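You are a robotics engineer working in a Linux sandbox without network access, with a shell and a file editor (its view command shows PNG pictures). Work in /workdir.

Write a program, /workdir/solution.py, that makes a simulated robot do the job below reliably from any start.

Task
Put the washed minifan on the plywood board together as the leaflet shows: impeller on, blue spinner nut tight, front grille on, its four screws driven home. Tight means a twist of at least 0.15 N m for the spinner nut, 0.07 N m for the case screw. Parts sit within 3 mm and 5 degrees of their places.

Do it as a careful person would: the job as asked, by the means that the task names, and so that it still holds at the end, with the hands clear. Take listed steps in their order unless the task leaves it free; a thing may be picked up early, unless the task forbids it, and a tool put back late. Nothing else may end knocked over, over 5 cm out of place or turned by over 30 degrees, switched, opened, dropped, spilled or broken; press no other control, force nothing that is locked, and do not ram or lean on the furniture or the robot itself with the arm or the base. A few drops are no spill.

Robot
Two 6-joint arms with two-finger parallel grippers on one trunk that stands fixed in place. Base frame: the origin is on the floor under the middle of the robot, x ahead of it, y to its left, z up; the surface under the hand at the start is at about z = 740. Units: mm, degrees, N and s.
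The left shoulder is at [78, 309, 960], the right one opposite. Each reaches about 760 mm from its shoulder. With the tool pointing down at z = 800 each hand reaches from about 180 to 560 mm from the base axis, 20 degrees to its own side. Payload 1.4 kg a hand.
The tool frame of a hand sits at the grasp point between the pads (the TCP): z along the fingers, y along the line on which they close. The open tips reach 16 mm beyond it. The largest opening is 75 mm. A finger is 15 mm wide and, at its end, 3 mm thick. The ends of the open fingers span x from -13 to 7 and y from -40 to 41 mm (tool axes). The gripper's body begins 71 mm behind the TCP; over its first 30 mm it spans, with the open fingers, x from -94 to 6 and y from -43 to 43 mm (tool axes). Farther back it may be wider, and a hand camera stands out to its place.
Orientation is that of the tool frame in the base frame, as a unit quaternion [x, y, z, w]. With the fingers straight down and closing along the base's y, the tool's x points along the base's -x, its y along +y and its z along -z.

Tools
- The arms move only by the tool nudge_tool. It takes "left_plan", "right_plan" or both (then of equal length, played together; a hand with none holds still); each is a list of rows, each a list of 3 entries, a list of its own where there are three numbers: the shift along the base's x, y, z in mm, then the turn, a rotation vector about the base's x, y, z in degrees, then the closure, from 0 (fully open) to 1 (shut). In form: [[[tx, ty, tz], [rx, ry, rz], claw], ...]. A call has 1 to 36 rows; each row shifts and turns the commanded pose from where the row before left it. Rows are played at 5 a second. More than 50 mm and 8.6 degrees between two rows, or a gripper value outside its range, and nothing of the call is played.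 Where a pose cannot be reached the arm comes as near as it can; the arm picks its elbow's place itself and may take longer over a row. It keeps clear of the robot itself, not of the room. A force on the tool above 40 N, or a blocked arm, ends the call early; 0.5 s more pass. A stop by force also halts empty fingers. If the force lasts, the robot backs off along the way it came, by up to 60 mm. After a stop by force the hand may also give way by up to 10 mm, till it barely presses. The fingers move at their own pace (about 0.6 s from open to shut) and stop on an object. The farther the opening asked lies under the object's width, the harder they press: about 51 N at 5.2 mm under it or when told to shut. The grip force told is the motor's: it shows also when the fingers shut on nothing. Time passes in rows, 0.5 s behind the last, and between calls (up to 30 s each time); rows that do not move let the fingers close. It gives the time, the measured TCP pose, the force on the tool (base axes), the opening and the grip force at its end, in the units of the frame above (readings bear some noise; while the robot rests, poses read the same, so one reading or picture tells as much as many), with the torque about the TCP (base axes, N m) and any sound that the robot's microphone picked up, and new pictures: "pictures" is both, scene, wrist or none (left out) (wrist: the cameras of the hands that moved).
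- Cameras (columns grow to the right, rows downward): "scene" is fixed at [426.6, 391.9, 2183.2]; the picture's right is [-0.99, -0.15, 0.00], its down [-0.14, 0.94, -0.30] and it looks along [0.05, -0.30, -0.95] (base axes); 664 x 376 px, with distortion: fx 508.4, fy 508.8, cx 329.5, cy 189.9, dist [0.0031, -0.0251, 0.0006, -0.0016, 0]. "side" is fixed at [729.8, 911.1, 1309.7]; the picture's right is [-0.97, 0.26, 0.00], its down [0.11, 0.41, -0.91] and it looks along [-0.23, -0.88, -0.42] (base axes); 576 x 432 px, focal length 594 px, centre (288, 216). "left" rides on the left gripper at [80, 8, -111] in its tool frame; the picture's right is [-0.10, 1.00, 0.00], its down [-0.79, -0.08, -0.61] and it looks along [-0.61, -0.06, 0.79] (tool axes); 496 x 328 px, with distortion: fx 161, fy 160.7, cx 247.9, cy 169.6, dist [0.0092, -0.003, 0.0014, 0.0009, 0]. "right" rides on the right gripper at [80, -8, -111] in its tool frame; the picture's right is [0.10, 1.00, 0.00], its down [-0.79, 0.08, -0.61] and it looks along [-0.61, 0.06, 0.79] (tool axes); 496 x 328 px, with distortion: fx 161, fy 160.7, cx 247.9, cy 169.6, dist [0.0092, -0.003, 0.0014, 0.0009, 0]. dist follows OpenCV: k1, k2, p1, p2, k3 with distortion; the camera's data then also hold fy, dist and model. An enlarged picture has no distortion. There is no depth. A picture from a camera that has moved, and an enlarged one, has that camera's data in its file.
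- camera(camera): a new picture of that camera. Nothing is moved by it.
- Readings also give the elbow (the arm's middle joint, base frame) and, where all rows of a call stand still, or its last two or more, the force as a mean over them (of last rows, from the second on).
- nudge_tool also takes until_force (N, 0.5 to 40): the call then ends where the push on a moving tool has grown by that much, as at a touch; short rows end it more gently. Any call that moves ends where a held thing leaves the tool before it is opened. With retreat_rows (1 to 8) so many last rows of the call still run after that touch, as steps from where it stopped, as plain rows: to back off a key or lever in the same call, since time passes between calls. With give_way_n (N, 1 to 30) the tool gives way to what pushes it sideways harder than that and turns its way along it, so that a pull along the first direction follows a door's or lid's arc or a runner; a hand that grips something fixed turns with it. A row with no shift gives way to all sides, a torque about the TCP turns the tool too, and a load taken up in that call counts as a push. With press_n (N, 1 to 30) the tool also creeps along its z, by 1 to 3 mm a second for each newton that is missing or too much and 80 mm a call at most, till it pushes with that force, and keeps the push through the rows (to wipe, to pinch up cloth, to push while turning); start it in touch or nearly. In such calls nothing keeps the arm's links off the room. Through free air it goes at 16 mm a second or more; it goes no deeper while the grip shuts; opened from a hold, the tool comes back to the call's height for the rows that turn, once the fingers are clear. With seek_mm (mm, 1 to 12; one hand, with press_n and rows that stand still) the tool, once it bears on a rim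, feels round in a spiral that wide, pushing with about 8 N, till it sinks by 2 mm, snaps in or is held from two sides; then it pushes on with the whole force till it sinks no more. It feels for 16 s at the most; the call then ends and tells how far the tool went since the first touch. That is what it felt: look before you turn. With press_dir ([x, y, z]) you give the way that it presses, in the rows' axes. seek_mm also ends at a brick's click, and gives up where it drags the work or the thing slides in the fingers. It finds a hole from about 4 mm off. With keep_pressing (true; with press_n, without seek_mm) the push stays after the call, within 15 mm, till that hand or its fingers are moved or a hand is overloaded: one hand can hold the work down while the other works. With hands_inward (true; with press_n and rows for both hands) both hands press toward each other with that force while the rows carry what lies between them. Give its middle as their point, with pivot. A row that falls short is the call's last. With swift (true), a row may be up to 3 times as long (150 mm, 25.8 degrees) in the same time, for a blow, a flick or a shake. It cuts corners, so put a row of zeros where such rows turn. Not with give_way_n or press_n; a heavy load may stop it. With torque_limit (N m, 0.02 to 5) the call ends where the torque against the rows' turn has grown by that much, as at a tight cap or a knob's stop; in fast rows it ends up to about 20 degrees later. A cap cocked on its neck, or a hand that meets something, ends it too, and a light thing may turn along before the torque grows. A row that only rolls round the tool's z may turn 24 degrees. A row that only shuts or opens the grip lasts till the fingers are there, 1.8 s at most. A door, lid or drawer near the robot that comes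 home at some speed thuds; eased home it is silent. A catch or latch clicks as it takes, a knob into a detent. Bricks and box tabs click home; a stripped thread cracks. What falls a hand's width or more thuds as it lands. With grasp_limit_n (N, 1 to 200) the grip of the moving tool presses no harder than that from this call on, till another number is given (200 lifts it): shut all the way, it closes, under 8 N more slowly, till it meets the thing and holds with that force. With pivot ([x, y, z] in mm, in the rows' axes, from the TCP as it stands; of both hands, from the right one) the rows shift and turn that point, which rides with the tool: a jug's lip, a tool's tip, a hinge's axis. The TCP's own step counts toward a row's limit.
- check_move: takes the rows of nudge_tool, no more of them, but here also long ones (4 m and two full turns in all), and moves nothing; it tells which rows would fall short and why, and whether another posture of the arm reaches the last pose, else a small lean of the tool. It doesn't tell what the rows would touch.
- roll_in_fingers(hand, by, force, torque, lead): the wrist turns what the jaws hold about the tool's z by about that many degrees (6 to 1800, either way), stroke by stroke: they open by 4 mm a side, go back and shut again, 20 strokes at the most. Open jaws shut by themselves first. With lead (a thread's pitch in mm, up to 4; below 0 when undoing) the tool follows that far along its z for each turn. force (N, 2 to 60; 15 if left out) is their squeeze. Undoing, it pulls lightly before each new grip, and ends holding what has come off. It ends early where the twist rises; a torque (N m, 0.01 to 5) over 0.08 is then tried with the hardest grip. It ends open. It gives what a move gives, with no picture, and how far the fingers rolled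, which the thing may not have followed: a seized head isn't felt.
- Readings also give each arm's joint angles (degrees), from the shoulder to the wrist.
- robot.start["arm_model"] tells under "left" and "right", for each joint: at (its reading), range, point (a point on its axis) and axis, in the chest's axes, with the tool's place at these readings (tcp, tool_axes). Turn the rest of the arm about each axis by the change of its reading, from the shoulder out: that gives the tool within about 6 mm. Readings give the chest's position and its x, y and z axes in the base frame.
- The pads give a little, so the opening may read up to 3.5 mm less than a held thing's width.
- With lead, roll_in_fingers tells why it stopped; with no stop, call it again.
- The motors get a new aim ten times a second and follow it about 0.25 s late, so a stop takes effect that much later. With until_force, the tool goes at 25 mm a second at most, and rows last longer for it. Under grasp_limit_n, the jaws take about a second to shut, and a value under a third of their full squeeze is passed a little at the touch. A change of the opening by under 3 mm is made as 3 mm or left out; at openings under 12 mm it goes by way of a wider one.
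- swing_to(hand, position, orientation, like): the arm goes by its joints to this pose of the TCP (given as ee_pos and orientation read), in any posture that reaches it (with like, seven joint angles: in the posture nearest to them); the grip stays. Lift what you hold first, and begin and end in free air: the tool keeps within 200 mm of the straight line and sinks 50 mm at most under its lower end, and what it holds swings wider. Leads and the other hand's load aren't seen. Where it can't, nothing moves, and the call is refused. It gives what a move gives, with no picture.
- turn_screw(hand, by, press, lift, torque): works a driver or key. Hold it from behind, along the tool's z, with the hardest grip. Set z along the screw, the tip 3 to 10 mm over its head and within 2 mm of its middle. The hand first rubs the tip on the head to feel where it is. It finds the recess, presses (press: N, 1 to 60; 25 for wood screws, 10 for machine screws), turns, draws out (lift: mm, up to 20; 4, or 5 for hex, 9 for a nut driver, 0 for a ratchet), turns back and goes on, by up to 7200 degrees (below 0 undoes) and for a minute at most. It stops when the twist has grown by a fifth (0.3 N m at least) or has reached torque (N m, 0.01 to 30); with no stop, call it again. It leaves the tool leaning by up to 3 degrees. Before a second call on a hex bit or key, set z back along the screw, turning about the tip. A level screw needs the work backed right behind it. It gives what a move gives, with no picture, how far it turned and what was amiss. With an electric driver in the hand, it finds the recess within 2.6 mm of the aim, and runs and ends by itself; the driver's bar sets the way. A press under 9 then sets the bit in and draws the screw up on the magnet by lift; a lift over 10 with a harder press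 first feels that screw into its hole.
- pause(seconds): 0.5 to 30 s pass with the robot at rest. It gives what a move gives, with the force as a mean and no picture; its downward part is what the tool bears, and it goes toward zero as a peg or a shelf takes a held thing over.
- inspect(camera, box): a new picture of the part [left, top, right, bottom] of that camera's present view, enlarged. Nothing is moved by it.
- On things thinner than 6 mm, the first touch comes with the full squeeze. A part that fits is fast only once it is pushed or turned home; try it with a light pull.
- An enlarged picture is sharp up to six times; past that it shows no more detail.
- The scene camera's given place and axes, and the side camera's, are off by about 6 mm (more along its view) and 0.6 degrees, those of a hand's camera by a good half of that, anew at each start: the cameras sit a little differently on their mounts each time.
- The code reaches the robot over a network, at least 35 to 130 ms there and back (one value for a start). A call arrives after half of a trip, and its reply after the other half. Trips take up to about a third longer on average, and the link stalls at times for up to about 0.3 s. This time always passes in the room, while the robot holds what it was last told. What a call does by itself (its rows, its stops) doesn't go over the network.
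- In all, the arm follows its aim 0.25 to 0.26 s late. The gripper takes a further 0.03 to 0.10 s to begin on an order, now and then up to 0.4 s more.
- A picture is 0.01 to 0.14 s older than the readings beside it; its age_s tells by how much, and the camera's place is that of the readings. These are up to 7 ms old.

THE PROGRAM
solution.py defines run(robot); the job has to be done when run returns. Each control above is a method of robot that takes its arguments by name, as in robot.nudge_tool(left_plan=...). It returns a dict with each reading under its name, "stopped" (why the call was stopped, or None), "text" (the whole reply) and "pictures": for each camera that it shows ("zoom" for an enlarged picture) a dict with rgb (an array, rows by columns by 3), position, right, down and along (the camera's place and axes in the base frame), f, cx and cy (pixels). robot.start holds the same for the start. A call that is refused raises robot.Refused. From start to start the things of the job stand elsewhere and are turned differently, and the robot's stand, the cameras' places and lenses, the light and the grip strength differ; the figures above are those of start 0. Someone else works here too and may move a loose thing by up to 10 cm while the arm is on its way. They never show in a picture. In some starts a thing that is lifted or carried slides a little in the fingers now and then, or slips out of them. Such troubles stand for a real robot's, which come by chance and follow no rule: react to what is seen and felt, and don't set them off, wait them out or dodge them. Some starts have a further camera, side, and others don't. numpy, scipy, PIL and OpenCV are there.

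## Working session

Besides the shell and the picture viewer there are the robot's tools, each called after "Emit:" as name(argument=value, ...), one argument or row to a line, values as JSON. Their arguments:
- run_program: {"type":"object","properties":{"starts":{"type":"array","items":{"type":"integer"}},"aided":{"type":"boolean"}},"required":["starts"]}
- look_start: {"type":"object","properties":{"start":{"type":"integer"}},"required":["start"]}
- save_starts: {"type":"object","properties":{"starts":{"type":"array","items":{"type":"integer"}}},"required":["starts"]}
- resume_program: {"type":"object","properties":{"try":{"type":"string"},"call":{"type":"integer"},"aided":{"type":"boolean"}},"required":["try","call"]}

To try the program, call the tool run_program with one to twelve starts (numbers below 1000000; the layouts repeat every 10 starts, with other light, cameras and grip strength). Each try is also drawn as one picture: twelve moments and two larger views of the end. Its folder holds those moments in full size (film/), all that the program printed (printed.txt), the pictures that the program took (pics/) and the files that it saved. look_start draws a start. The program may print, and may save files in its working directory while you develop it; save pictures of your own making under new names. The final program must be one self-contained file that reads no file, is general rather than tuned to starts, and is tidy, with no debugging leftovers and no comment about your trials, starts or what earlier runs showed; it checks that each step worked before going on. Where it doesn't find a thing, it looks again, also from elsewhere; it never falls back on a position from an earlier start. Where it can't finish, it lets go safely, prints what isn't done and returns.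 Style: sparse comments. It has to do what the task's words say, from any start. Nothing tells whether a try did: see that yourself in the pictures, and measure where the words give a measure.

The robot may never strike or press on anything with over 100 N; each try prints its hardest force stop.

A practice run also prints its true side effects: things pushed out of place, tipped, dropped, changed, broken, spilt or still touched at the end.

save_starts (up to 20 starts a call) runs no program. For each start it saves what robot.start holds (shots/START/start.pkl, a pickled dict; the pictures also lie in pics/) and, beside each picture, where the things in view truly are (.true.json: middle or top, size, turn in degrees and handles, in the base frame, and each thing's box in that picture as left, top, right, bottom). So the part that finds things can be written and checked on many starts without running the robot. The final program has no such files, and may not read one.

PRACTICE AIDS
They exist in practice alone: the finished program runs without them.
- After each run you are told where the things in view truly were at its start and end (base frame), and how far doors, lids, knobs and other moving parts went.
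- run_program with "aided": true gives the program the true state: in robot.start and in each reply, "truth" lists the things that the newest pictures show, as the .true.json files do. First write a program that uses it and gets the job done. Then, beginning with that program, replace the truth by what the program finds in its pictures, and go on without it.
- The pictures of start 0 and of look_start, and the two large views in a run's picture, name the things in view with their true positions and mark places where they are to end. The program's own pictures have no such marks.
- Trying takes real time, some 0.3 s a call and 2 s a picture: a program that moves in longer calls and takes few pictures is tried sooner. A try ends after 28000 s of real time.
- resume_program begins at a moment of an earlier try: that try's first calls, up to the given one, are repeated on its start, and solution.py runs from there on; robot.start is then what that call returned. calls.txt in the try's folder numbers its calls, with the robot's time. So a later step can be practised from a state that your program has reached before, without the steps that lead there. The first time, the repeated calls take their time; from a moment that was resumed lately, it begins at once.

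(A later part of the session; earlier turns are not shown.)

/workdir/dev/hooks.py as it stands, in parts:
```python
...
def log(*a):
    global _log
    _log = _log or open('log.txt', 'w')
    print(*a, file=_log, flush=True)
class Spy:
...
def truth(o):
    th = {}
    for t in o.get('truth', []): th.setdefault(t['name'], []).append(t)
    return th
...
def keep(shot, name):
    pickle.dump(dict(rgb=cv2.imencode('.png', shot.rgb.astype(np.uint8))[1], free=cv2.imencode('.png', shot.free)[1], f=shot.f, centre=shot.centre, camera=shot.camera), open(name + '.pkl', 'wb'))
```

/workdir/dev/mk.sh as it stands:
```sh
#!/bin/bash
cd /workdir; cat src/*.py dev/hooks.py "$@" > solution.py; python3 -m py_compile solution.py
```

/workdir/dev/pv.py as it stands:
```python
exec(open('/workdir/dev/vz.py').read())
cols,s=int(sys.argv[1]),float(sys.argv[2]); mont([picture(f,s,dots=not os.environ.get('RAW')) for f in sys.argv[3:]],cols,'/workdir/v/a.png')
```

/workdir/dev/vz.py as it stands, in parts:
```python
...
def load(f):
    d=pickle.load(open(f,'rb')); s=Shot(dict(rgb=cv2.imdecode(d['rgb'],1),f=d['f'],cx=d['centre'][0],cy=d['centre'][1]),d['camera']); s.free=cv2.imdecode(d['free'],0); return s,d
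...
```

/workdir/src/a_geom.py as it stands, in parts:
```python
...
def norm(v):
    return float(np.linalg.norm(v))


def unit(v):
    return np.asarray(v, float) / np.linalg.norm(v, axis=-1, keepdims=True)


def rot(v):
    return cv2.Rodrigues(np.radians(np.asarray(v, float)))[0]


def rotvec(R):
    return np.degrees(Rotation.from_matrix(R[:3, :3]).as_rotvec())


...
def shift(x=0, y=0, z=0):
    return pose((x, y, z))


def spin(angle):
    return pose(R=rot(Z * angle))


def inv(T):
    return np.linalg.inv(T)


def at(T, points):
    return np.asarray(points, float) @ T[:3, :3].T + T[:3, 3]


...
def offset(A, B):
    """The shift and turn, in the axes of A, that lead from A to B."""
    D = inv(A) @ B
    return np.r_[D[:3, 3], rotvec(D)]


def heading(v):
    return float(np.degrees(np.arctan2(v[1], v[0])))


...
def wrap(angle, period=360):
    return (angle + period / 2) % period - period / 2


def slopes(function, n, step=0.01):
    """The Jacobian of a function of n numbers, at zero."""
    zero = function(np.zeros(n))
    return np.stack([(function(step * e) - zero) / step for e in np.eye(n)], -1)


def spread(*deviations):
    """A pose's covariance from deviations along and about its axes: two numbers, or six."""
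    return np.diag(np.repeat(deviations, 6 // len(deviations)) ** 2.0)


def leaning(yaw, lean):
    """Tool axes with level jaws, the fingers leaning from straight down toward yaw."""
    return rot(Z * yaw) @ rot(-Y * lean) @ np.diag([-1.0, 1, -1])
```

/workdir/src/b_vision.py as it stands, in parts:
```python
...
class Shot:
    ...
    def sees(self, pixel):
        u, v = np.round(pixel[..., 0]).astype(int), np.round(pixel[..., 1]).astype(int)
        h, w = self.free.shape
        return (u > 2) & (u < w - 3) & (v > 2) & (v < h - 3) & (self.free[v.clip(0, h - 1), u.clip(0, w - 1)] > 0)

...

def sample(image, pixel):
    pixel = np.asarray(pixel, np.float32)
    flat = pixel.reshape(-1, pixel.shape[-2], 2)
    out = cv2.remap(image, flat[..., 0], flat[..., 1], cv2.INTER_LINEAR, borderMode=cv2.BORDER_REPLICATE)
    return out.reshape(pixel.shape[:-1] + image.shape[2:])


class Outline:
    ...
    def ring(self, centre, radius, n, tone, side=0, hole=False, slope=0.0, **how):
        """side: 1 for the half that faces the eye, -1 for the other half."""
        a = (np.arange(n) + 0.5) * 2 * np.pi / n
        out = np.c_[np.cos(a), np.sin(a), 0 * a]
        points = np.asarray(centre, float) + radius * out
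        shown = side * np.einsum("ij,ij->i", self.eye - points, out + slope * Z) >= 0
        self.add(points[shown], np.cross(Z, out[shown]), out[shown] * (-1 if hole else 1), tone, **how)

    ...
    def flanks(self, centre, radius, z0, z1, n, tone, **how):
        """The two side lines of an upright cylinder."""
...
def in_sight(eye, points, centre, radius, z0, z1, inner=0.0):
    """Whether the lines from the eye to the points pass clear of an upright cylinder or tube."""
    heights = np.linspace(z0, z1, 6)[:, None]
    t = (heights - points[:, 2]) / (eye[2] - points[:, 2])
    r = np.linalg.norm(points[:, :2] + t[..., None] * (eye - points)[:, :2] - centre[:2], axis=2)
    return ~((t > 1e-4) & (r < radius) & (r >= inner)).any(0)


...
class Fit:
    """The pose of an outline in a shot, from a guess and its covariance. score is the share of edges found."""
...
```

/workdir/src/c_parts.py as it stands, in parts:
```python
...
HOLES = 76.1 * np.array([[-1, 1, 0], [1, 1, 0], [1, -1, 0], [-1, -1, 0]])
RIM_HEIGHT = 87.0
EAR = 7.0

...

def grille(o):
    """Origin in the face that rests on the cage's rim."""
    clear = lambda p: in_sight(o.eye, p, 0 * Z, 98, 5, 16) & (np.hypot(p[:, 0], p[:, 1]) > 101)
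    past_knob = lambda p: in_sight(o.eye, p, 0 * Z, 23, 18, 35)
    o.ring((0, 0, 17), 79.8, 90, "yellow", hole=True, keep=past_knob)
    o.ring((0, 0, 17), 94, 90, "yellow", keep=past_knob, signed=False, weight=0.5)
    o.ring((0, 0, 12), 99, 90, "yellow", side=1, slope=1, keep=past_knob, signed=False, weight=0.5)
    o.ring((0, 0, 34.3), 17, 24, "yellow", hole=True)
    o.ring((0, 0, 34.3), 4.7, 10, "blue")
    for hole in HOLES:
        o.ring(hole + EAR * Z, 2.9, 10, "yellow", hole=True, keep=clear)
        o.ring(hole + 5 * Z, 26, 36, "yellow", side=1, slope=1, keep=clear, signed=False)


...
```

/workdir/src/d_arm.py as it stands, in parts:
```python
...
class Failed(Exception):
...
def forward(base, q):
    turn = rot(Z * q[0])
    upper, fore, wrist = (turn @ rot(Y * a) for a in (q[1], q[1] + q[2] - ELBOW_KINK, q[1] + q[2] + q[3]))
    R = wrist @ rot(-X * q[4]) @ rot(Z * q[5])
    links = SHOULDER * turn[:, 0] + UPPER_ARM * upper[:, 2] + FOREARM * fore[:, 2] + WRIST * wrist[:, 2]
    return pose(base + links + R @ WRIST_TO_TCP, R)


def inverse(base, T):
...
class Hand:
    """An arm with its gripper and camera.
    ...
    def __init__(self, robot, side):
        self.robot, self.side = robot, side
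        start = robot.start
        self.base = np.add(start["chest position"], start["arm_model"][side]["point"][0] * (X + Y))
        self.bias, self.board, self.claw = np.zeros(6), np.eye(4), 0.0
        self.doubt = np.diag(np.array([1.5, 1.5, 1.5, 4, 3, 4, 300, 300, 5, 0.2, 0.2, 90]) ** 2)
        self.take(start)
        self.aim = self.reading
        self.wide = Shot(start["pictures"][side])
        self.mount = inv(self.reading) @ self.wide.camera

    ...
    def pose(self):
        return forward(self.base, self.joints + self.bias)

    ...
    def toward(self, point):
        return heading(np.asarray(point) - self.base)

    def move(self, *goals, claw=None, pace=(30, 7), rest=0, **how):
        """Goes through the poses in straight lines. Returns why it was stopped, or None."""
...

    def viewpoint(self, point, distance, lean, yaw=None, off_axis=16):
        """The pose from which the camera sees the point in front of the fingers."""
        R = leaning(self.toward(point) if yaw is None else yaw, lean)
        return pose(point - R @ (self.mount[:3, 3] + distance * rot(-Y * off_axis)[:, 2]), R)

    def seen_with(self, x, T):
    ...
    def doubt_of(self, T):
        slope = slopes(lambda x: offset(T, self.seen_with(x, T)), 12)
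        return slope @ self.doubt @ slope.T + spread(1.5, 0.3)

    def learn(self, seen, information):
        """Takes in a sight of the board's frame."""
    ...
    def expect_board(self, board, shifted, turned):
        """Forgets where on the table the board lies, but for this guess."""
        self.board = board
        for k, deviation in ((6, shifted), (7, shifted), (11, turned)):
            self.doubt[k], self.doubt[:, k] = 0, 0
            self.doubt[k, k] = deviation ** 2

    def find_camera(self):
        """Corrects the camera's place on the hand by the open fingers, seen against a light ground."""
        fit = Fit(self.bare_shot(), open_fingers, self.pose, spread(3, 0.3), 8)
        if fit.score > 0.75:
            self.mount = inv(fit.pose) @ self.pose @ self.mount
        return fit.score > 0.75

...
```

View /workdir/v/a.png

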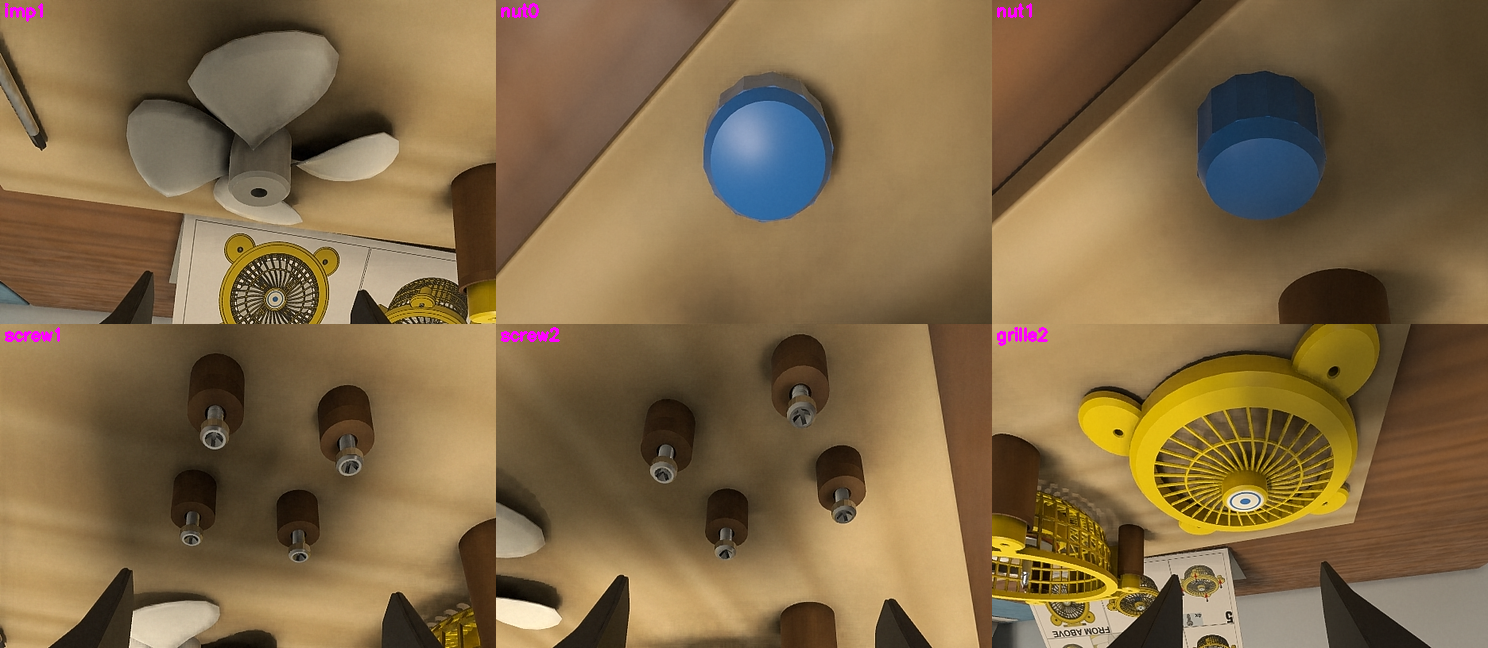

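```bash
cd /workdir; python3 - <<'EOF'
s=open('src/d_arm.py').read()
s=s.replace("300, 300, 5, 0.2, 0.2, 90","300, 300, 10, 0.2, 0.2, 90")
s=s.replace('''    def viewpoint(self, point, distance, lean, yaw=None, off_axis=16):
        """The pose from which the camera sees the point in front of the fingers."""
        R = leaning(self.toward(point) if yaw is None else yaw, lean)
        return pose(point - R @ (self.mount[:3, 3] + distance * rot(-Y * off_axis)[:, 2]), R)
''','''    def viewpoint(self, point, distance, lean=0, aside=0):
        """A pose in reach, as upright as can be, from which the camera sees the point clear of the fingers."""
        for more in range(0, 61, 4):
            R = leaning(self.toward(point) + aside, lean + more)
            T = pose(point - R @ (self.mount[:3, 3] + distance * rot(-Y * 16)[:, 2]), R)
            if self.room(T) > 2:
                return T
        raise Failed("a place to look from is out of reach")

    def raised(self, T, height):
        """T at no less than this height over the cage's rim, drawn in as far as the reach asks."""
        T = shift(z=max(self.board[2, 3] + height - T[2, 3], 0)) @ T
        for _ in range(15):
            if self.room(T) < 0 and norm((T[:3, 3] - self.base)[:2]) > 350:
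                T = pose(10 * unit((self.base - T[:3, 3]) * (X + Y))) @ T
        return T

    def travel(self, goal, height=80, claw=None):
        """Up, across and down to the goal, through free air."""
        over = [self.raised(T, height) for T in (self.pose, goal)]
        stopped = self.move(*over, goal, claw=claw, rest=1)
        if stopped or norm(offset(self.aim, self.reading)) > 6:
            self.aim = self.reading
            stopped = self.move(goal, rest=1)
        if stopped:
            raise Failed(f"the {self.side} arm was stopped on its way: {stopped}")

    def relax(self):
        """Takes the load off the joints by aiming where they are."""
        self.move(self.pose)

    def park(self, height=170):
        yaw = np.sign(self.base[1]) * 30
        self.travel(pose((self.base + 280 * rot(Z * yaw)[:, 0]) * (X + Y) + (self.board[2, 3] + height) * Z, leaning(yaw, 0)))
''')
s=s.replace("self.bias, self.board, self.claw = np.zeros(6), np.eye(4), 0.0","self.bias, self.board, self.claw = np.zeros(6), shift(z=TABLE + BOARD + RIM_HEIGHT), 0.0")
open('src/d_arm.py','w').write(s)
s=open('src/c_parts.py').read()
s=s.replace("RIM_HEIGHT = 87.0\n","HOLDERS = np.array([[174, -126, -70], [220, -126, -70], [174, -76, -70], [220, -76, -70.0]])\nTABLE, BOARD, RIM_HEIGHT = 740.0, 14.0, 87.0\n")
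s=s.replace('def grille(o)','''def holders(o):
    """The pegs in which the screws stand, in the cage's frame."""
    for top in HOLDERS:
        o.flanks(top, 9, top[2] - 2, top[2] - 14, 6, "dark")
        o.ring(top - 16 * Z, 9, 20, "dark", side=1)
        o.ring(top, 9, 20, "dark", side=-1, keep=lambda p: in_sight(o.eye, p, top, 5.5, top[2] + 5, top[2] + 12))


def grille(o)''')
open('src/c_parts.py','w').write(s)
s=open('src/b_vision.py').read()
s=s.replace('''def sample(image''','''class Ground:
    """A shot redrawn from straight above, at one height of a frame, 2 mm to a cell."""

    def __init__(self, shot, frame, z, half_x, half_y):
        x, y = np.meshgrid(np.arange(-half_x, half_x, 2.0), np.arange(-half_y, half_y, 2.0))
        self.points = np.dstack([x, y, np.full_like(x, z)])
        pixel = shot.pixel(at(frame, self.points))
        self.seen = shot.sees(pixel)
        self.r, self.g, self.b = np.moveaxis(sample(shot.rgb, pixel), 2, 0) + 1

    def yellow(self):
        return self.seen & (self.b < 0.45 * self.g) & (self.g > 0.72 * self.r) & (self.g > 50)

    def peaks(self, mask, radius, count):
        """The places round which the mask is densest, each with the share of the disc that it fills."""
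        disc = cv2.getStructuringElement(cv2.MORPH_ELLIPSE, (int(radius) | 1,) * 2).astype(np.float32)
        share = cv2.filter2D(mask.astype(np.float32), -1, disc / disc.sum(), borderType=cv2.BORDER_CONSTANT)
        for _ in range(count):
            best = np.unravel_index(share.argmax(), share.shape)
            yield self.points[best], float(share[best])
            share[np.linalg.norm(self.points - self.points[best], axis=2) < 1.4 * radius] = 0


def sample(image''')
open('src/b_vision.py','w').write(s)
EOF
cat > src/e_board.py <<'EOF'


# ---------------------------------------------------------------- the board

DRIVER_LEAN, DRIVER_REACH, DRIVER_SWING = 58, 118.0, 52


def sight(hand, model=cage, tries=6, radius=140):
    """Looks at the fan on the board from where the hand is. Returns its pose as seen, or None."""
    fit = Fit(hand.shot(at(hand.board, -25 * Z), radius), model, hand.board, hand.doubt_of(hand.board), tries)
    if fit.score < 0.55:
        return None
    hand.learn(fit.pose, fit.information)
    return fit.pose


def inspect_fan(hand, model=cage, views=((0, 0),)):
    """Sights the fan from the given leans and sides, and from others where that fails."""
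    wanted, seen = len(views), None
    for lean, aside in (*views, (30, 25), (30, -25), (10, 0)):
        hand.travel(hand.viewpoint(hand.board[:3, 3], 270, lean, aside))
        found = sight(hand, model, 24, 160)
        seen, wanted = (seen, wanted) if found is None else (found, wanted - 1)
        if not wanted:
            break
    if seen is None:
        raise Failed("the fan is not to be seen")
    return seen


def search_cage(hand, shot):
    level = shift(z=hand.board[2, 3])
    middle = level @ pose(hand.base * (X + Y) + 550 * unit(hand.pose[:3, 2] * (X + Y)))
    ground, best = Ground(shot, middle, -30, 450, 450), None
    for point, share in ground.peaks(ground.yellow(), 90, 4):
        for yaw in (0, 30, 60) if share > 0.2 else ():
            hand.expect_board(middle @ pose(point * (X + Y), rot(Z * yaw)), 25, 10)
            fit = Fit(shot, cage, hand.board, hand.doubt_of(hand.board), 15)
            if fit.count > 150 and (best is None or fit.score > best.score):
                best = fit
    return best if best and best.score > 0.6 else None


def find_board(hand):
    """Finds the cage, and by the grille beside it which way the board lies."""
    ahead = hand.toward((600, 0, 0))
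    for aside, out in ((0, 430), (30, 400), (-30, 400), (0, 300), (60, 350)):
        yaw = ahead + aside
        place = (hand.base + out * rot(Z * yaw)[:, 0]) * (X + Y) + (hand.board[2, 3] + 230) * Z
        hand.travel(pose(place, leaning(yaw, 35)), 200, claw=0)
        shot = hand.shot()
        fit = search_cage(hand, shot)
        if fit is None:
            continue
        ground = Ground(shot, fit.pose, -70, 360, 360)
        ways = [a for a in (0, 90, 180, 270) if abs(wrap(heading(fit.pose[:3, 1]) + a)) < 85]
        shares = [ground.yellow()[np.linalg.norm((ground.points - rot(Z * a) @ (-255 * X))[..., :2], axis=2) < 90].mean()
                  for a in ways]
        if max(shares) > 0.3:
            turned = spin(ways[np.argmax(shares)])
            hand.expect_board(pose(fit.pose[:3, 3] * (X + Y) + hand.board[2, 3] * Z, rot(Z * heading((fit.pose @ turned)[:3, 0]))), 60, 10)
            hand.learn(fit.pose @ turned, np.linalg.inv(spread(3, 1)))
            return
    raise Failed("the board with the cage was not found")


def calibrate(hand):
    for point in ((40, -130, -87), (200, -20, -87), (-150, -100, -87)):
        place = at(hand.board, point)
        R = leaning(hand.toward(place), 15)
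        hand.travel(hand.raised(pose(place - R @ (hand.mount[:3, 3] + 400 * rot(-Y * 32)[:, 2]), R), 120), claw=0)
        if hand.find_camera():
            return inspect_fan(hand, views=((30, -30), (30, 30)))
    raise Failed(f"the {hand.side} camera does not show the fingers clearly")


def driving_pose(hand, head, swing):
    return pose(head + DRIVER_REACH * Z, leaning(hand.toward(head) + swing, DRIVER_LEAN))


def working_shift(left, right, grille_place):
    """The least slide of the board that brings all screws and the grille into reach."""
    def room(way):
        heads = at(right.board @ pose(way), HOLES + 28 * Z)
        poses = [driving_pose(right, head, swing) for head in heads for swing in (-DRIVER_SWING, DRIVER_SWING)]
        knob = at(left.board @ pose(way), grille_place + 60 * Z)
        return min(min(map(right.room, poses)), left.room(pose(knob, leaning(left.toward(knob), 38))))

    ways = sorted((np.array([x, -y, 0.0]) for x in range(0, 181, 10) for y in range(0, 121, 10)),
                  key=lambda way: norm(way * (1.5, 1, 0)))
    return next((way for way in ways if room(way) > 2), np.array([180, -120, 0.0]))


def slide_board(hand, goal):
    """Draws the board to the goal by one of its pegs."""
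    peg = HOLDERS[0]
    hand.travel(hand.viewpoint(at(hand.board, HOLDERS.mean(0)), 230, 10), claw=0.5)
    fit = Fit(hand.shot(at(hand.board, HOLDERS.mean(0)), 70), holders, hand.board, hand.doubt_of(hand.board), 12)
    if fit.score < 0.6:
        raise Failed("the board's pegs are not to be seen")
    start, way = at(fit.pose, peg), at(goal, peg) - at(hand.board, peg)
    way[2] = 0
    lean = next((a for a in range(20, 50, 5) if all(
        hand.room(pose(p + 40 * Z, leaning(hand.toward(p), a))) > 2 for p in (start, start + way))), 50)
    R = leaning(hand.toward(start + way / 2), lean)
    grip = pose(start - 7 * Z - R @ (0, 0, 9), R)
    hand.travel(shift(z=35) @ grip, 0)
    hand.move(grip, pace=(8, 4), rest=1)
    hand.move(claw=1, rest=4, grasp_limit_n=200)
    if not 13 < hand.gap < 21:
        hand.move(claw=0.5, rest=3)
        hand.move(shift(z=50) @ hand.pose)
        return
    before = hand.pose
    hand.move(pose(way) @ before, pace=(6, 3), rest=1)
    hand.move(pose(2 * (before[:3, 3] + way) - hand.pose[:3, 3], R), pace=(4, 3), rest=1)
    hand.relax()
    moved = (hand.pose[:3, 3] - before[:3, 3]) * (X + Y)
    hand.move(claw=0.5, rest=3)
    hand.move(shift(z=50) @ hand.pose, pace=(12, 4))
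    hand.expect_board(pose(moved) @ hand.board, 12, 4)
EOF
cat >> dev/hooks.py <<'EOF'
STIFF = []
_take = Hand.take
def _ltake(s, o):
    _take(s, o)
    if hasattr(s, 'aim'):
        T = s.reading; J = slopes(lambda x: np.r_[forward(s.base, s.joints + x)[:3, 3] / 1000 * 57.296, rotvec(forward(s.base, s.joints + x) @ inv(T))], 6)
        STIFF.append(np.r_[inverse(s.base, s.aim) - s.joints, -J.T @ np.r_[s.force, o[s.side + '_moment']], s.joints]); np.save('stiff.npy', STIFF)
Hand.take = _ltake
def true_board(o):
    t = truth(o).get('fan board'); return t and (t[0]['centre'], t[0]['yaw'])
EOF
cat > dev/e7.py <<'EOF'
def run(robot):
    robot=Spy(robot); R,L=Hand(robot,'right'),Hand(robot,'left')
    L.park(); find_board(R); log('board',R.board[:3,3],heading(R.board[:3,0]),true_board(robot.last))
    calibrate(R); log('board',R.board[:3,3],heading(R.board[:3,0]),R.bias)
    L.board=R.board
    way=working_shift(L,R,np.array([-250,0,-55.])); log('way',way)
    goal=R.board@pose(way); slide_board(R,goal); inspect_fan(R); log('left over',offset(goal,R.board),true_board(robot.last))
    k=0
    for name,P,r in [('drv',(324,-5,-72),115),('imp',(210,74,-65),70)]:
        P=at(R.board,P)
        for dist,lean,aside in [(230,-12,0),(210,25,-50),(210,25,50),(210,35,0)]:
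            try: V=R.viewpoint(P,dist,lean,aside)
            except Failed: continue
            if V[0,3]<200: continue
            R.travel(V,claw=0); s=R.shot(P,r); s.camera=inv(R.board)@s.camera; keep(s,f'{name}{k}'); k+=1
    log([ (t['name'],t['centre'],t['size']) for t in robot.last['truth']])
EOF
dev/mk.sh dev/e7.py
```

```text
(no output)
```

Emit:
run_program(
  starts=[0,3,4,2],
  aided=true,
)

```text
start 0: the program ran to its end; ended at 77 s after 42 calls; force stops 0; side effects: none; picture: runs/009_start0/film.png
truly, at the start (base frame, mm): fan impeller middle [490.0, -245.0, 769.0], turned -139.0 degrees; front grille middle [790.0, 112.0, 773.0], turned -139.0 degrees; spinner nut middle [606.0, 134.0, 763.0], turned -139.0 degrees; case screw middle [386.0, -70.0, 773.0], turned -139.0 degrees; case screw middle [384.0, -138.0, 773.0], turned -139.0 degrees; case screw middle [352.0, -100.0, 773.0], turned -139.0 degrees; cross screwdriver middle [353.0, -263.0, 769.0], turned -49.0 degrees; motor cage middle [606.0, -58.0, 797.0], turned -139.0 degrees; fan board middle [600.0, -51.0, 780.0], turned -139.0 degrees; perfume box middle [140.0, -479.0, 758.0], turned -142.0 degrees; hair oil box middle [196.0, -543.0, 757.0], turned -137.0 degrees
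truly, at the end (base frame, mm): fan impeller middle [389.0, -215.0, 769.0], turned -145.0 degrees; front grille middle [725.0, 108.0, 773.0], turned -146.0 degrees; spinner nut middle [544.0, 150.0, 763.0], turned -146.0 degrees; case screw middle [331.0, -72.0, 773.0], turned -145.0 degrees; case screw middle [302.0, -31.0, 773.0], turned -145.0 degrees; case screw middle [294.0, -97.0, 773.0], turned -145.0 degrees; case screw middle [265.0, -56.0, 773.0], turned -145.0 degrees; cross screwdriver middle [251.0, -219.0, 769.0], turned -55.0 degrees; motor cage middle [522.0, -40.0, 797.0], turned -145.0 degrees; fan board middle [517.0, -33.0, 780.0], turned -145.0 degrees; perfume box middle [140.0, -479.0, 758.0], turned -142.0 degrees; hair oil box middle [196.0, -543.0, 757.0], turned -137.0 degrees; serum box middle [251.0, -608.0, 755.0], turned -136.0 degrees; fan leaflet middle [780.0, -283.0, 873.0], turned -132.0 degrees

start 3: the program ran to its end; ended at 81 s after 38 calls; force stops 0; side effects: none; picture: runs/009_start3/film.png
truly, at the start (base frame, mm): fan impeller middle [656.0, -106.0, 769.0], turned -95.0 degrees; front grille middle [625.0, 359.0, 773.0], turned -95.0 degrees; spinner nut middle [477.0, 247.0, 763.0], turned -95.0 degrees; case screw middle [510.0, -57.0, 773.0], turned -95.0 degrees; case screw middle [460.0, -52.0, 773.0], turned -95.0 degrees; case screw middle [506.0, -102.0, 773.0], turned -95.0 degrees; case screw middle [456.0, -97.0, 773.0], turned -95.0 degrees; perfume box middle [566.0, -517.0, 758.0], turned -98.0 degrees; cross screwdriver middle [570.0, -214.0, 769.0], turned -5.0 degrees
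truly, at the end (base frame, mm): fan impeller middle [527.0, -238.0, 769.0], turned -94.0 degrees; front grille middle [490.0, 226.0, 772.0], turned -95.0 degrees; spinner nut middle [341.0, 113.0, 761.0], turned -95.0 degrees; case screw middle [380.0, -192.0, 772.0], turned -95.0 degrees; case screw middle [330.0, -188.0, 771.0], turned -95.0 degrees; case screw middle [376.0, -236.0, 772.0], turned -95.0 degrees; case screw middle [326.0, -232.0, 771.0], turned -95.0 degrees; cross screwdriver middle [442.0, -347.0, 768.0], turned -5.0 degrees; motor cage middle [477.0, -24.0, 797.0], turned -95.0 degrees; fan board middle [469.0, -23.0, 779.0], turned -95.0 degrees; perfume box middle [566.0, -517.0, 758.0], turned -98.0 degrees; hair oil box middle [651.0, -525.0, 757.0], turned -93.0 degrees; serum box middle [736.0, -533.0, 755.0], turned -92.0 degrees

start 4: the program ran to its end; ended at 79 s after 42 calls; force stops 0; side effects: none; picture: runs/009_start4/film.png
truly, at the start (base frame, mm): fan impeller middle [525.0, -180.0, 769.0], turned -135.0 degrees; front grille middle [796.0, 199.0, 773.0], turned -135.0 degrees; spinner nut middle [618.0, 223.0, 763.0], turned -77.0 degrees; case screw middle [443.0, -50.0, 773.0], turned -135.0 degrees; case screw middle [407.0, -14.0, 773.0], turned -135.0 degrees; case screw middle [411.0, -82.0, 773.0], turned -135.0 degrees; case screw middle [376.0, -46.0, 773.0], turned -135.0 degrees; cross screwdriver middle [390.0, -209.0, 769.0], turned -45.0 degrees; perfume box middle [195.0, -441.0, 758.0], turned -138.0 degrees; motor cage middle [626.0, 16.0, 797.0], turned -135.0 degrees; hair oil box middle [255.0, -501.0, 757.0], turned -133.0 degrees
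truly, at the end (base frame, mm): fan impeller middle [389.0, -210.0, 769.0], turned -135.0 degrees; front grille middle [659.0, 170.0, 773.0], turned -135.0 degrees; spinner nut middle [482.0, 194.0, 763.0], turned -77.0 degrees; case screw middle [307.0, -79.0, 773.0], turned -135.0 degrees; case screw middle [271.0, -44.0, 773.0], turned -135.0 degrees; case screw middle [275.0, -111.0, 773.0], turned -135.0 degrees; case screw middle [239.0, -76.0, 773.0], turned -135.0 degrees; cross screwdriver middle [254.0, -238.0, 769.0], turned -45.0 degrees; motor cage middle [489.0, -14.0, 797.0], turned -135.0 degrees; fan board middle [483.0, -8.0, 780.0], turned -135.0 degrees; perfume box middle [195.0, -441.0, 758.0], turned -138.0 degrees; hair oil box middle [255.0, -501.0, 757.0], turned -133.0 degrees; serum box middle [316.0, -561.0, 755.0], turned -132.0 degrees; soap box middle [110.0, -526.0, 754.0], turned -131.0 degrees; night cream box middle [171.0, -586.0, 760.0], turned -128.0 degrees; mascara box middle [376.0, -620.0, 751.0], turned -130.0 degrees

start 2: the program ran to its end; ended at 78 s after 38 calls; force stops 0; side effects: none; picture: runs/009_start2/film.png
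truly, at the start (base frame, mm): fan impeller middle [661.0, -109.0, 769.0], turned -76.0 degrees; front grille middle [480.0, 321.0, 773.0], turned -76.0 degrees; spinner nut middle [377.0, 149.0, 763.0], turned -9.0 degrees; case screw middle [458.0, -122.0, 773.0], turned -76.0 degrees; case screw middle [517.0, -154.0, 773.0], turned -76.0 degrees; case screw middle [469.0, -166.0, 773.0], turned -76.0 degrees; cross screwdriver middle [615.0, -238.0, 769.0], turned 14.0 degrees; motor cage middle [547.0, 80.0, 797.0], turned -76.0 degrees; fan board middle [539.0, 78.0, 780.0], turned -76.0 degrees
truly, at the end (base frame, mm): fan impeller middle [561.0, -184.0, 769.0], turned -83.0 degrees; front grille middle [435.0, 265.0, 773.0], turned -84.0 degrees; spinner nut middle [308.0, 106.0, 763.0], turned -17.0 degrees; case screw middle [356.0, -174.0, 773.0], turned -83.0 degrees; case screw middle [411.0, -213.0, 773.0], turned -83.0 degrees; case screw middle [361.0, -219.0, 773.0], turned -83.0 degrees; cross screwdriver middle [498.0, -308.0, 769.0], turned 7.0 degrees; motor cage middle [468.0, 16.0, 797.0], turned -83.0 degrees; fan board middle [460.0, 14.0, 780.0], turned -83.0 degrees; perfume box middle [710.0, -526.0, 758.0], turned -79.0 degrees; fan leaflet middle [824.0, 102.0, 873.0], turned -80.0 degrees; hair oil box middle [793.0, -506.0, 757.0], turned -74.0 degrees
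```

```bash
cd /workdir; cut -c1-230 runs/009_start3/log.txt | head -48; for k in 0 2 4; do grep -E '^(board|way|left)' runs/009_start$k/log.txt; done
```

```text
#1 travel t2.2 l at [301.3 440.7 170.3] err [-1.29  0.6   0.3 ] [ 0.14 -0.08 -0.2 ] F [-0.9 -0.5 -1.2] M [0.03, -0.02, 0.04] gap 75.0 0.1 
#2 travel t3.2 r at [ 265.  -453.2  193.4] err [-171.  -362.1  -36.6] [ -9.54  33.96 -28.61] F [-1.   0.6 -1.8] M [0.0, -0.02, 0.0] gap 75.0 0.2 
#3 travel t6.9 r at [435.3 -91.9 231.7] err [-0.7 -0.8  1.7] [0.17 0.05 0.04] F [-3.1 -1.9 -2.7] M [0.01, -0.03, -0.03] gap 75.0 0.0 
    f001_cage score 0.53 n 388 off [ 15.51  29.61 -45.39  -3.8   -2.23  -5.36] 1.6s
    f002_cage score 0.52 n 390 off [ 41.34  21.83 -52.25  -2.91   0.49 -13.71] 1.6s
    f003_cage score 0.53 n 392 off [ 41.08   1.76 -50.34  -4.67   2.66  21.53] 1.3s
    f004_cage score 0.51 n 387 off [-61.04 -16.77   3.95  -0.57   1.16  -4.77] 1.3s
    f005_cage score 0.54 n 383 off [-72.57  17.18   6.68  -1.86  -1.32  -6.88] 0.8s
    f006_cage score 0.44 n 383 off [ -3.25  18.63 -23.77   4.79  -0.25 -11.11] 0.6s
    f007_cage score 0.81 n 386 off [ 48.01 -72.14   7.63  -1.51  -2.69  -5.31] 1.9s
    f008_cage score 0.81 n 386 off [  5.43 -86.51   7.71  -2.19  -2.21 -35.29] 1.5s
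    f009_cage score 0.80 n 387 off [-38.39 -77.67   7.56  -3.05   0.73  24.66] 1.4s
    f010_cage score 0.81 n 386 off [29.99 53.8   7.68 -1.44 -2.71 -5.32] 1.5s
    f011_cage score 0.56 n 377 off [53.26 31.8   7.15 -2.47 -1.43 -0.16] 0.7s
    f012_cage score 0.81 n 387 off [61.64  0.92  7.63 -3.02  0.66 24.67] 0.7s
board [599.13 109.38 841.68] -96.21510721494033 ([601.0, 110.0, 780.0], -95.0)
#5 travel t17.7 r at [ 177.6  -256.12  120.14] err [-0.19  0.62  0.14] [ 0.1  -0.05  0.09] F [ 0.3  0.8 -0.1] M [0.01, -0.01, 0.01] gap 75.0 0.0 
    f013_open_fingers score 0.92 n 101 off [ 0.27  1.44 -7.97  0.25 -0.01  0.03] 0.1s
#7 travel t20.8 r at [  18.75 -107.27  111.9 ] err [-0.22 -1.72  0.97] [-0.    0.15  0.16] F [-0.1 -0.3 -0.7] M [-0.02, 0.01, 0.03] gap 75.0 0.0 
    f014_cage score 0.82 n 359 off [-7.35 -3.24  1.51  0.22  0.38  0.22] 0.6s
#9 travel t24.6 r at [ 93.51 -36.18 119.51] err [ 2.01 -0.59  1.47] [ 0.21 -0.75 -0.37] F [-2.8 -1.9 -0.9] M [0.0, -0.02, -0.03] gap 75.0 0.0 
    f015_cage score 0.85 n 362 off [-2.24  1.61 -0.76  1.07  0.44  0.35] 0.6s
board [600.03 113.75 837.51] -95.70665543527348 [-0.82  0.65  0.02  1.01  2.36  1.57]
way [ 150. -120.    0.]
#11 travel t28.3 r at [ 192.01 -109.86   46.11] err [ 0.23  0.57 -1.28] [0.03 0.25 0.26] F [2.  2.3 0.4] M [0.0, -0.01, 0.0] gap 38.1 0.0 
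    f016_holders score 0.74 n 113 off [ 2.91  1.35 -1.57  0.18 -0.2  -0.15] 0.2s
#13 travel t30.4 r at [ 178.87 -128.39  -33.31] err [-0.91 -0.3   1.57] [0.06 0.04 0.17] F [-0.4 -0.1  0.7] M [0.01, 0.01, 0.02] gap 38.1 0.0 
#14 slide_board t32.2 r at [ 179.15 -128.22  -68.4 ] err [-0.85 -0.52  1.47] [0.08 0.06 0.03] F [ 0.5 -0.2  0.5] M [-0.04, 0.01, 0.01] gap 38.1 0.0 
#15 slide_board t34.0 r at [ 178.77 -128.56  -68.24] err [-1.15 -0.12  1.57] [0.48 0.29 0.12] F [0.2 0.7 2.6] M [-0.09, -0.09, -0.06] gap 17.4 59.9 
#16 slide_board t41.4 r at [ 323.61 -239.27  -66.85] err [9.65 4.32 1.72] [ 1.42 -2.85  0.49] F [ 4.7  4.4 -7.7] M [-0.26, -0.26, -0.05] gap 17.4 60.0 
#17 slide_board t42.8 r at [ 326.79 -247.73  -67.23] err [10.64  6.22  2.74] [ 1.85 -2.93  0.15] F [ 5.3  5.1 -7.8] M [-0.25, -0.17, -0.07] gap 17.4 60.3 
#18 relax t43.6 r at [ 325.86 -247.2   -67.09] err [0.6 0.9 0.2] [ 0.29 -0.64  0.03] F [ 4.8  3.1 -7.5] M [-0.21, 0.0, -0.07] gap 17.4 59.9 
#19 slide_board t45.0 r at [ 327.18 -247.77  -65.99] err [-0.1 -0.4  1.3] [ 0.18 -0.67  0.01] F [ 0.3  0.8 -0.6] M [0.03, 0.0, -0.01] gap 37.4 0.0 
#20 slide_board t46.6 r at [ 329.3  -249.96  -15.31] err [-2.26 -2.06  0.68] [-0.07 -0.27  0.1 ] F [-0.3  0.3 -1. ] M [-0.02, 0.0, 0.0] gap 37.4 0.1 
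#21 travel t49.8 r at [ 18.18 -37.1  150.23] err [-2.04  0.    0.15] [ 0.05 -0.32  0.01] F [-1.6 -1.9 -1.1] M [0.01, 0.02, 0.04] gap 37.4 0.1 
    f017_cage score 0.91 n 339 off [-1.21 -1.73 -2.32  0.2  -0.32  1.1 ] 1.0s
left over [-4.03  1.19 -4.03 -0.08 -0.13  1.06] ([469.0, -23.0, 779.0], -95.0)
#23 travel t54.4 r at [318.17  25.79  44.15] err [-0.81 -1.49  2.89] [-0.12 -0.18 -0.08] F [-2.4 -0.8 -0.7] M [0.04, -0.01, -0.02] gap 74.6 0.0 
#25 travel t57.9 r at [303.35 -14.16  25.88] err [-1.9  -1.64  0.86] [-0.24  0.03  0.11] F [-0.2  0.4  0.5] M [0.0, 0.02, -0.02] gap 74.6 0.2 
#27 travel t62.6 r at [338.53 -28.31  26.76] err [-2.43 -3.6   1.76] [ 0.1  -0.45 -0.02] F [ 0.5 -1.   1.3] M [0.0, 0.02, 0.04] gap 74.6 0.0 
#29 travel t66.0 r at [318.27 -45.75  21.76] err [-2.53 -3.69  2.08] [-0.03 -0.06  0.07] F [-0.9  1.   0.6] M [0.0, 0.0, -0.05] gap 74.6 0.0 
#31 travel t69.2 r at [203.5   76.39  54.52] err [-2.91 -3.13  2.21] [-0.07 -0.41 -0.31] F [-3.7 -0.7 -0.7] M [-0.02, -0.03, -0.02] gap 74.6 0.1 
#33 travel t72.5 r at [191.71  58.55  34.02] err [-2.85 -1.5   2.01] [-0.17 -0.25 -0.04] F [-0.5 -0.9  0.6] M [0.02, 0.01, 0.04] gap 74.6 0.0 
#35 travel t77.2 r at [227.89  55.65  33.23] err [-0.64 -2.22  1.27] [-0.24  0.08 -0.26] F [-0.8  1.3  0.2] M [-0.01, 0.03, -0.02] gap 74.6 0.1 
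#37 travel t80.5 r at [209.55  32.13  29.09] err [-2.08  0.85  2.43] [0.01 0.1  0.44] F [ 1.1 -0.3  0.5] M [0.01, 0.03, 0.03] gap 74.6 0.1 
[('fan impeller', [527.0, -238.0, 769.0], [135.0, 135.0, 30.0]), ('front grille', [490.0, 226.0, 772.0], [203.0, 203.0, 39.0]), ('spinner nut', [341.0, 113.0, 761.0], [28.0, 27.0, 19.0]), ('case screw', [380.0, -192.0, 772.0], [9.
board [609.12 -62.48 840.17] -143.36902868898926 ([600.0, -51.0, 780.0], -139.0)
board [604.87 -54.32 840.31] -139.5986954348861 [-0.2  -0.29  0.23 -0.75  0.69 -5.76]
way [  70. -110.    0.]
left over [-21.51  30.99   0.39  -0.01   0.04  -4.34] ([517.0, -33.0, 780.0], -145.0)
board [541.75  80.07 840.73] -78.49684549825167 ([539.0, 78.0, 780.0], -76.0)
board [538.88  85.22 836.4 ] -76.34608729497582 [-0.29  0.56 -0.04 -0.4   2.17 -1.25]
way [  30. -120.    0.]
left over [ 0.56 21.79  0.21 -0.01 -0.01 -4.88] ([460.0, 14.0, 780.0], -83.0)
board [635.13  22.67 840.59] -133.77293987985527 ([620.0, 22.0, 780.0], -135.0)
board [639.74  24.6  836.41] -134.7175426854526 [-0.25  1.44 -1.56 -5.61  0.29  2.37]
way [140. -90.   0.]
left over [-23.8   12.86  -1.65  -0.01  -0.08   0.04] ([483.0, -8.0, 780.0], -135.0)
```

View /workdir/runs/009_start3/film.png

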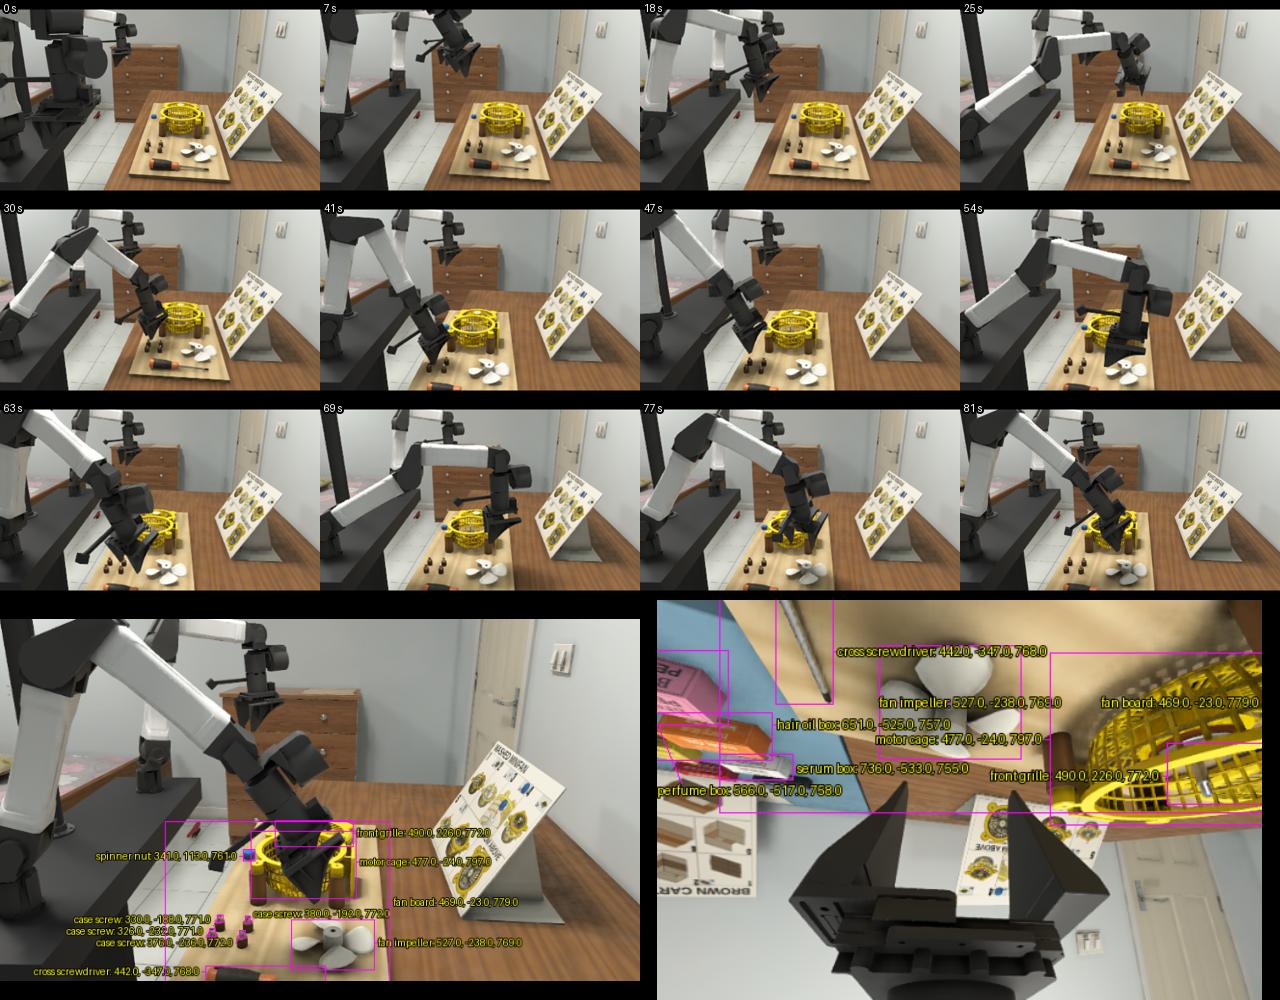

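```bash
cd /workdir; python3 - <<'EOF'
import numpy as np,glob
np.set_printoptions(precision=2,suppress=True,linewidth=170)
for f in ['runs/009_start0/stiff.npy','runs/009_start4/stiff.npy']:
    a=np.load(f); k=np.where(abs(a[:,6:12]).max(1)>1.6)[0]; print(f)
    for i in range(k.min(),min(k.min()+9,len(a))): print(i,a[i,:6],a[i,6:12])
EOF
python3 dev/pv.py 4 .8 runs/009_start3/drv*.pkl runs/009_start2/drv*.pkl runs/009_start3/imp*.pkl runs/009_start4/imp*.pkl
```

```text
runs/009_start0/stiff.npy
10 [ 2.93 -1.14  1.56  3.92  1.78  2.47] [ 2.96  0.68  2.37  1.59  0.7  -0.04]
11 [ 8.09 -3.79  6.68  2.21 -0.3   6.93] [3.17 0.77 2.66 1.72 0.75 0.05]
12 [ 5.39 -3.95  7.74 -9.45 -9.67  5.2 ] [-5.03  0.82 -2.37 -1.99 -1.64 -0.09]
13 [ 6.18 -4.37  8.36 -4.16 -3.54  4.92] [ 0.01 -0.04 -0.64 -0.46 -0.04 -0.02]
14 [ 5.08 -5.71  9.18 -3.12 -2.38  4.48] [-0.57 -0.72 -1.09 -0.55 -0.21 -0.07]
15 [ 1.85 -3.78  3.65  1.66 -2.27  3.95] [ 0.06 -0.82 -0.07  0.59  0.04 -0.02]
16 [-0.02  1.   -1.91  1.08 -0.1   0.01] [-0.    0.14  0.4   0.53 -0.06 -0.04]
17 [ 0.05 -0.01 -0.04 -0.03  0.15 -0.28] [ 0.31  0.25  0.24 -0.    0.17  0.03]
18 [ 0.14  0.59 -0.62  0.13 -0.18  0.08] [-0.14  0.26  0.37  0.05 -0.06  0.01]
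runs/009_start4/stiff.npy
10 [ 1.06 -0.6   0.92  4.    1.35  1.95] [ 2.77 -0.01  4.12  2.02  0.51  0.49]
11 [ 3.44 -2.91  6.01  1.68  0.48  3.89] [2.44 0.02 3.72 1.72 0.28 0.51]
12 [ 1.99 -2.7   5.39 -6.5  -3.05  0.7 ] [-2.08 -1.14 -2.93 -1.71 -0.62 -0.29]
13 [ 2.19 -2.71  6.12 -3.38 -1.47  1.06] [ 0.23 -0.69 -1.01 -0.52  0.09 -0.  ]
14 [ 2.06 -3.79  6.17 -1.75 -0.94  1.23] [ 0.25 -0.54 -0.65 -0.27  0.09 -0.05]
15 [  0.48 -10.26  19.17  -7.73  -0.06  -0.38] [-0.08 -0.06  0.09  0.2  -0.01 -0.  ]
16 [ 0.08 -0.98  1.84 -1.05 -0.4   0.45] [ 0.25 -0.3  -0.54 -0.5   0.09  0.01]
17 [ 0.16 -0.07  0.19 -0.25 -0.48  0.42] [ 0.13  0.35  0.09 -0.26  0.08 -0.03]
18 [ 0.05  0.59 -0.05 -0.27 -0.67  0.8 ] [-0.22  0.2   0.18 -0.1  -0.21 -0.  ]
```

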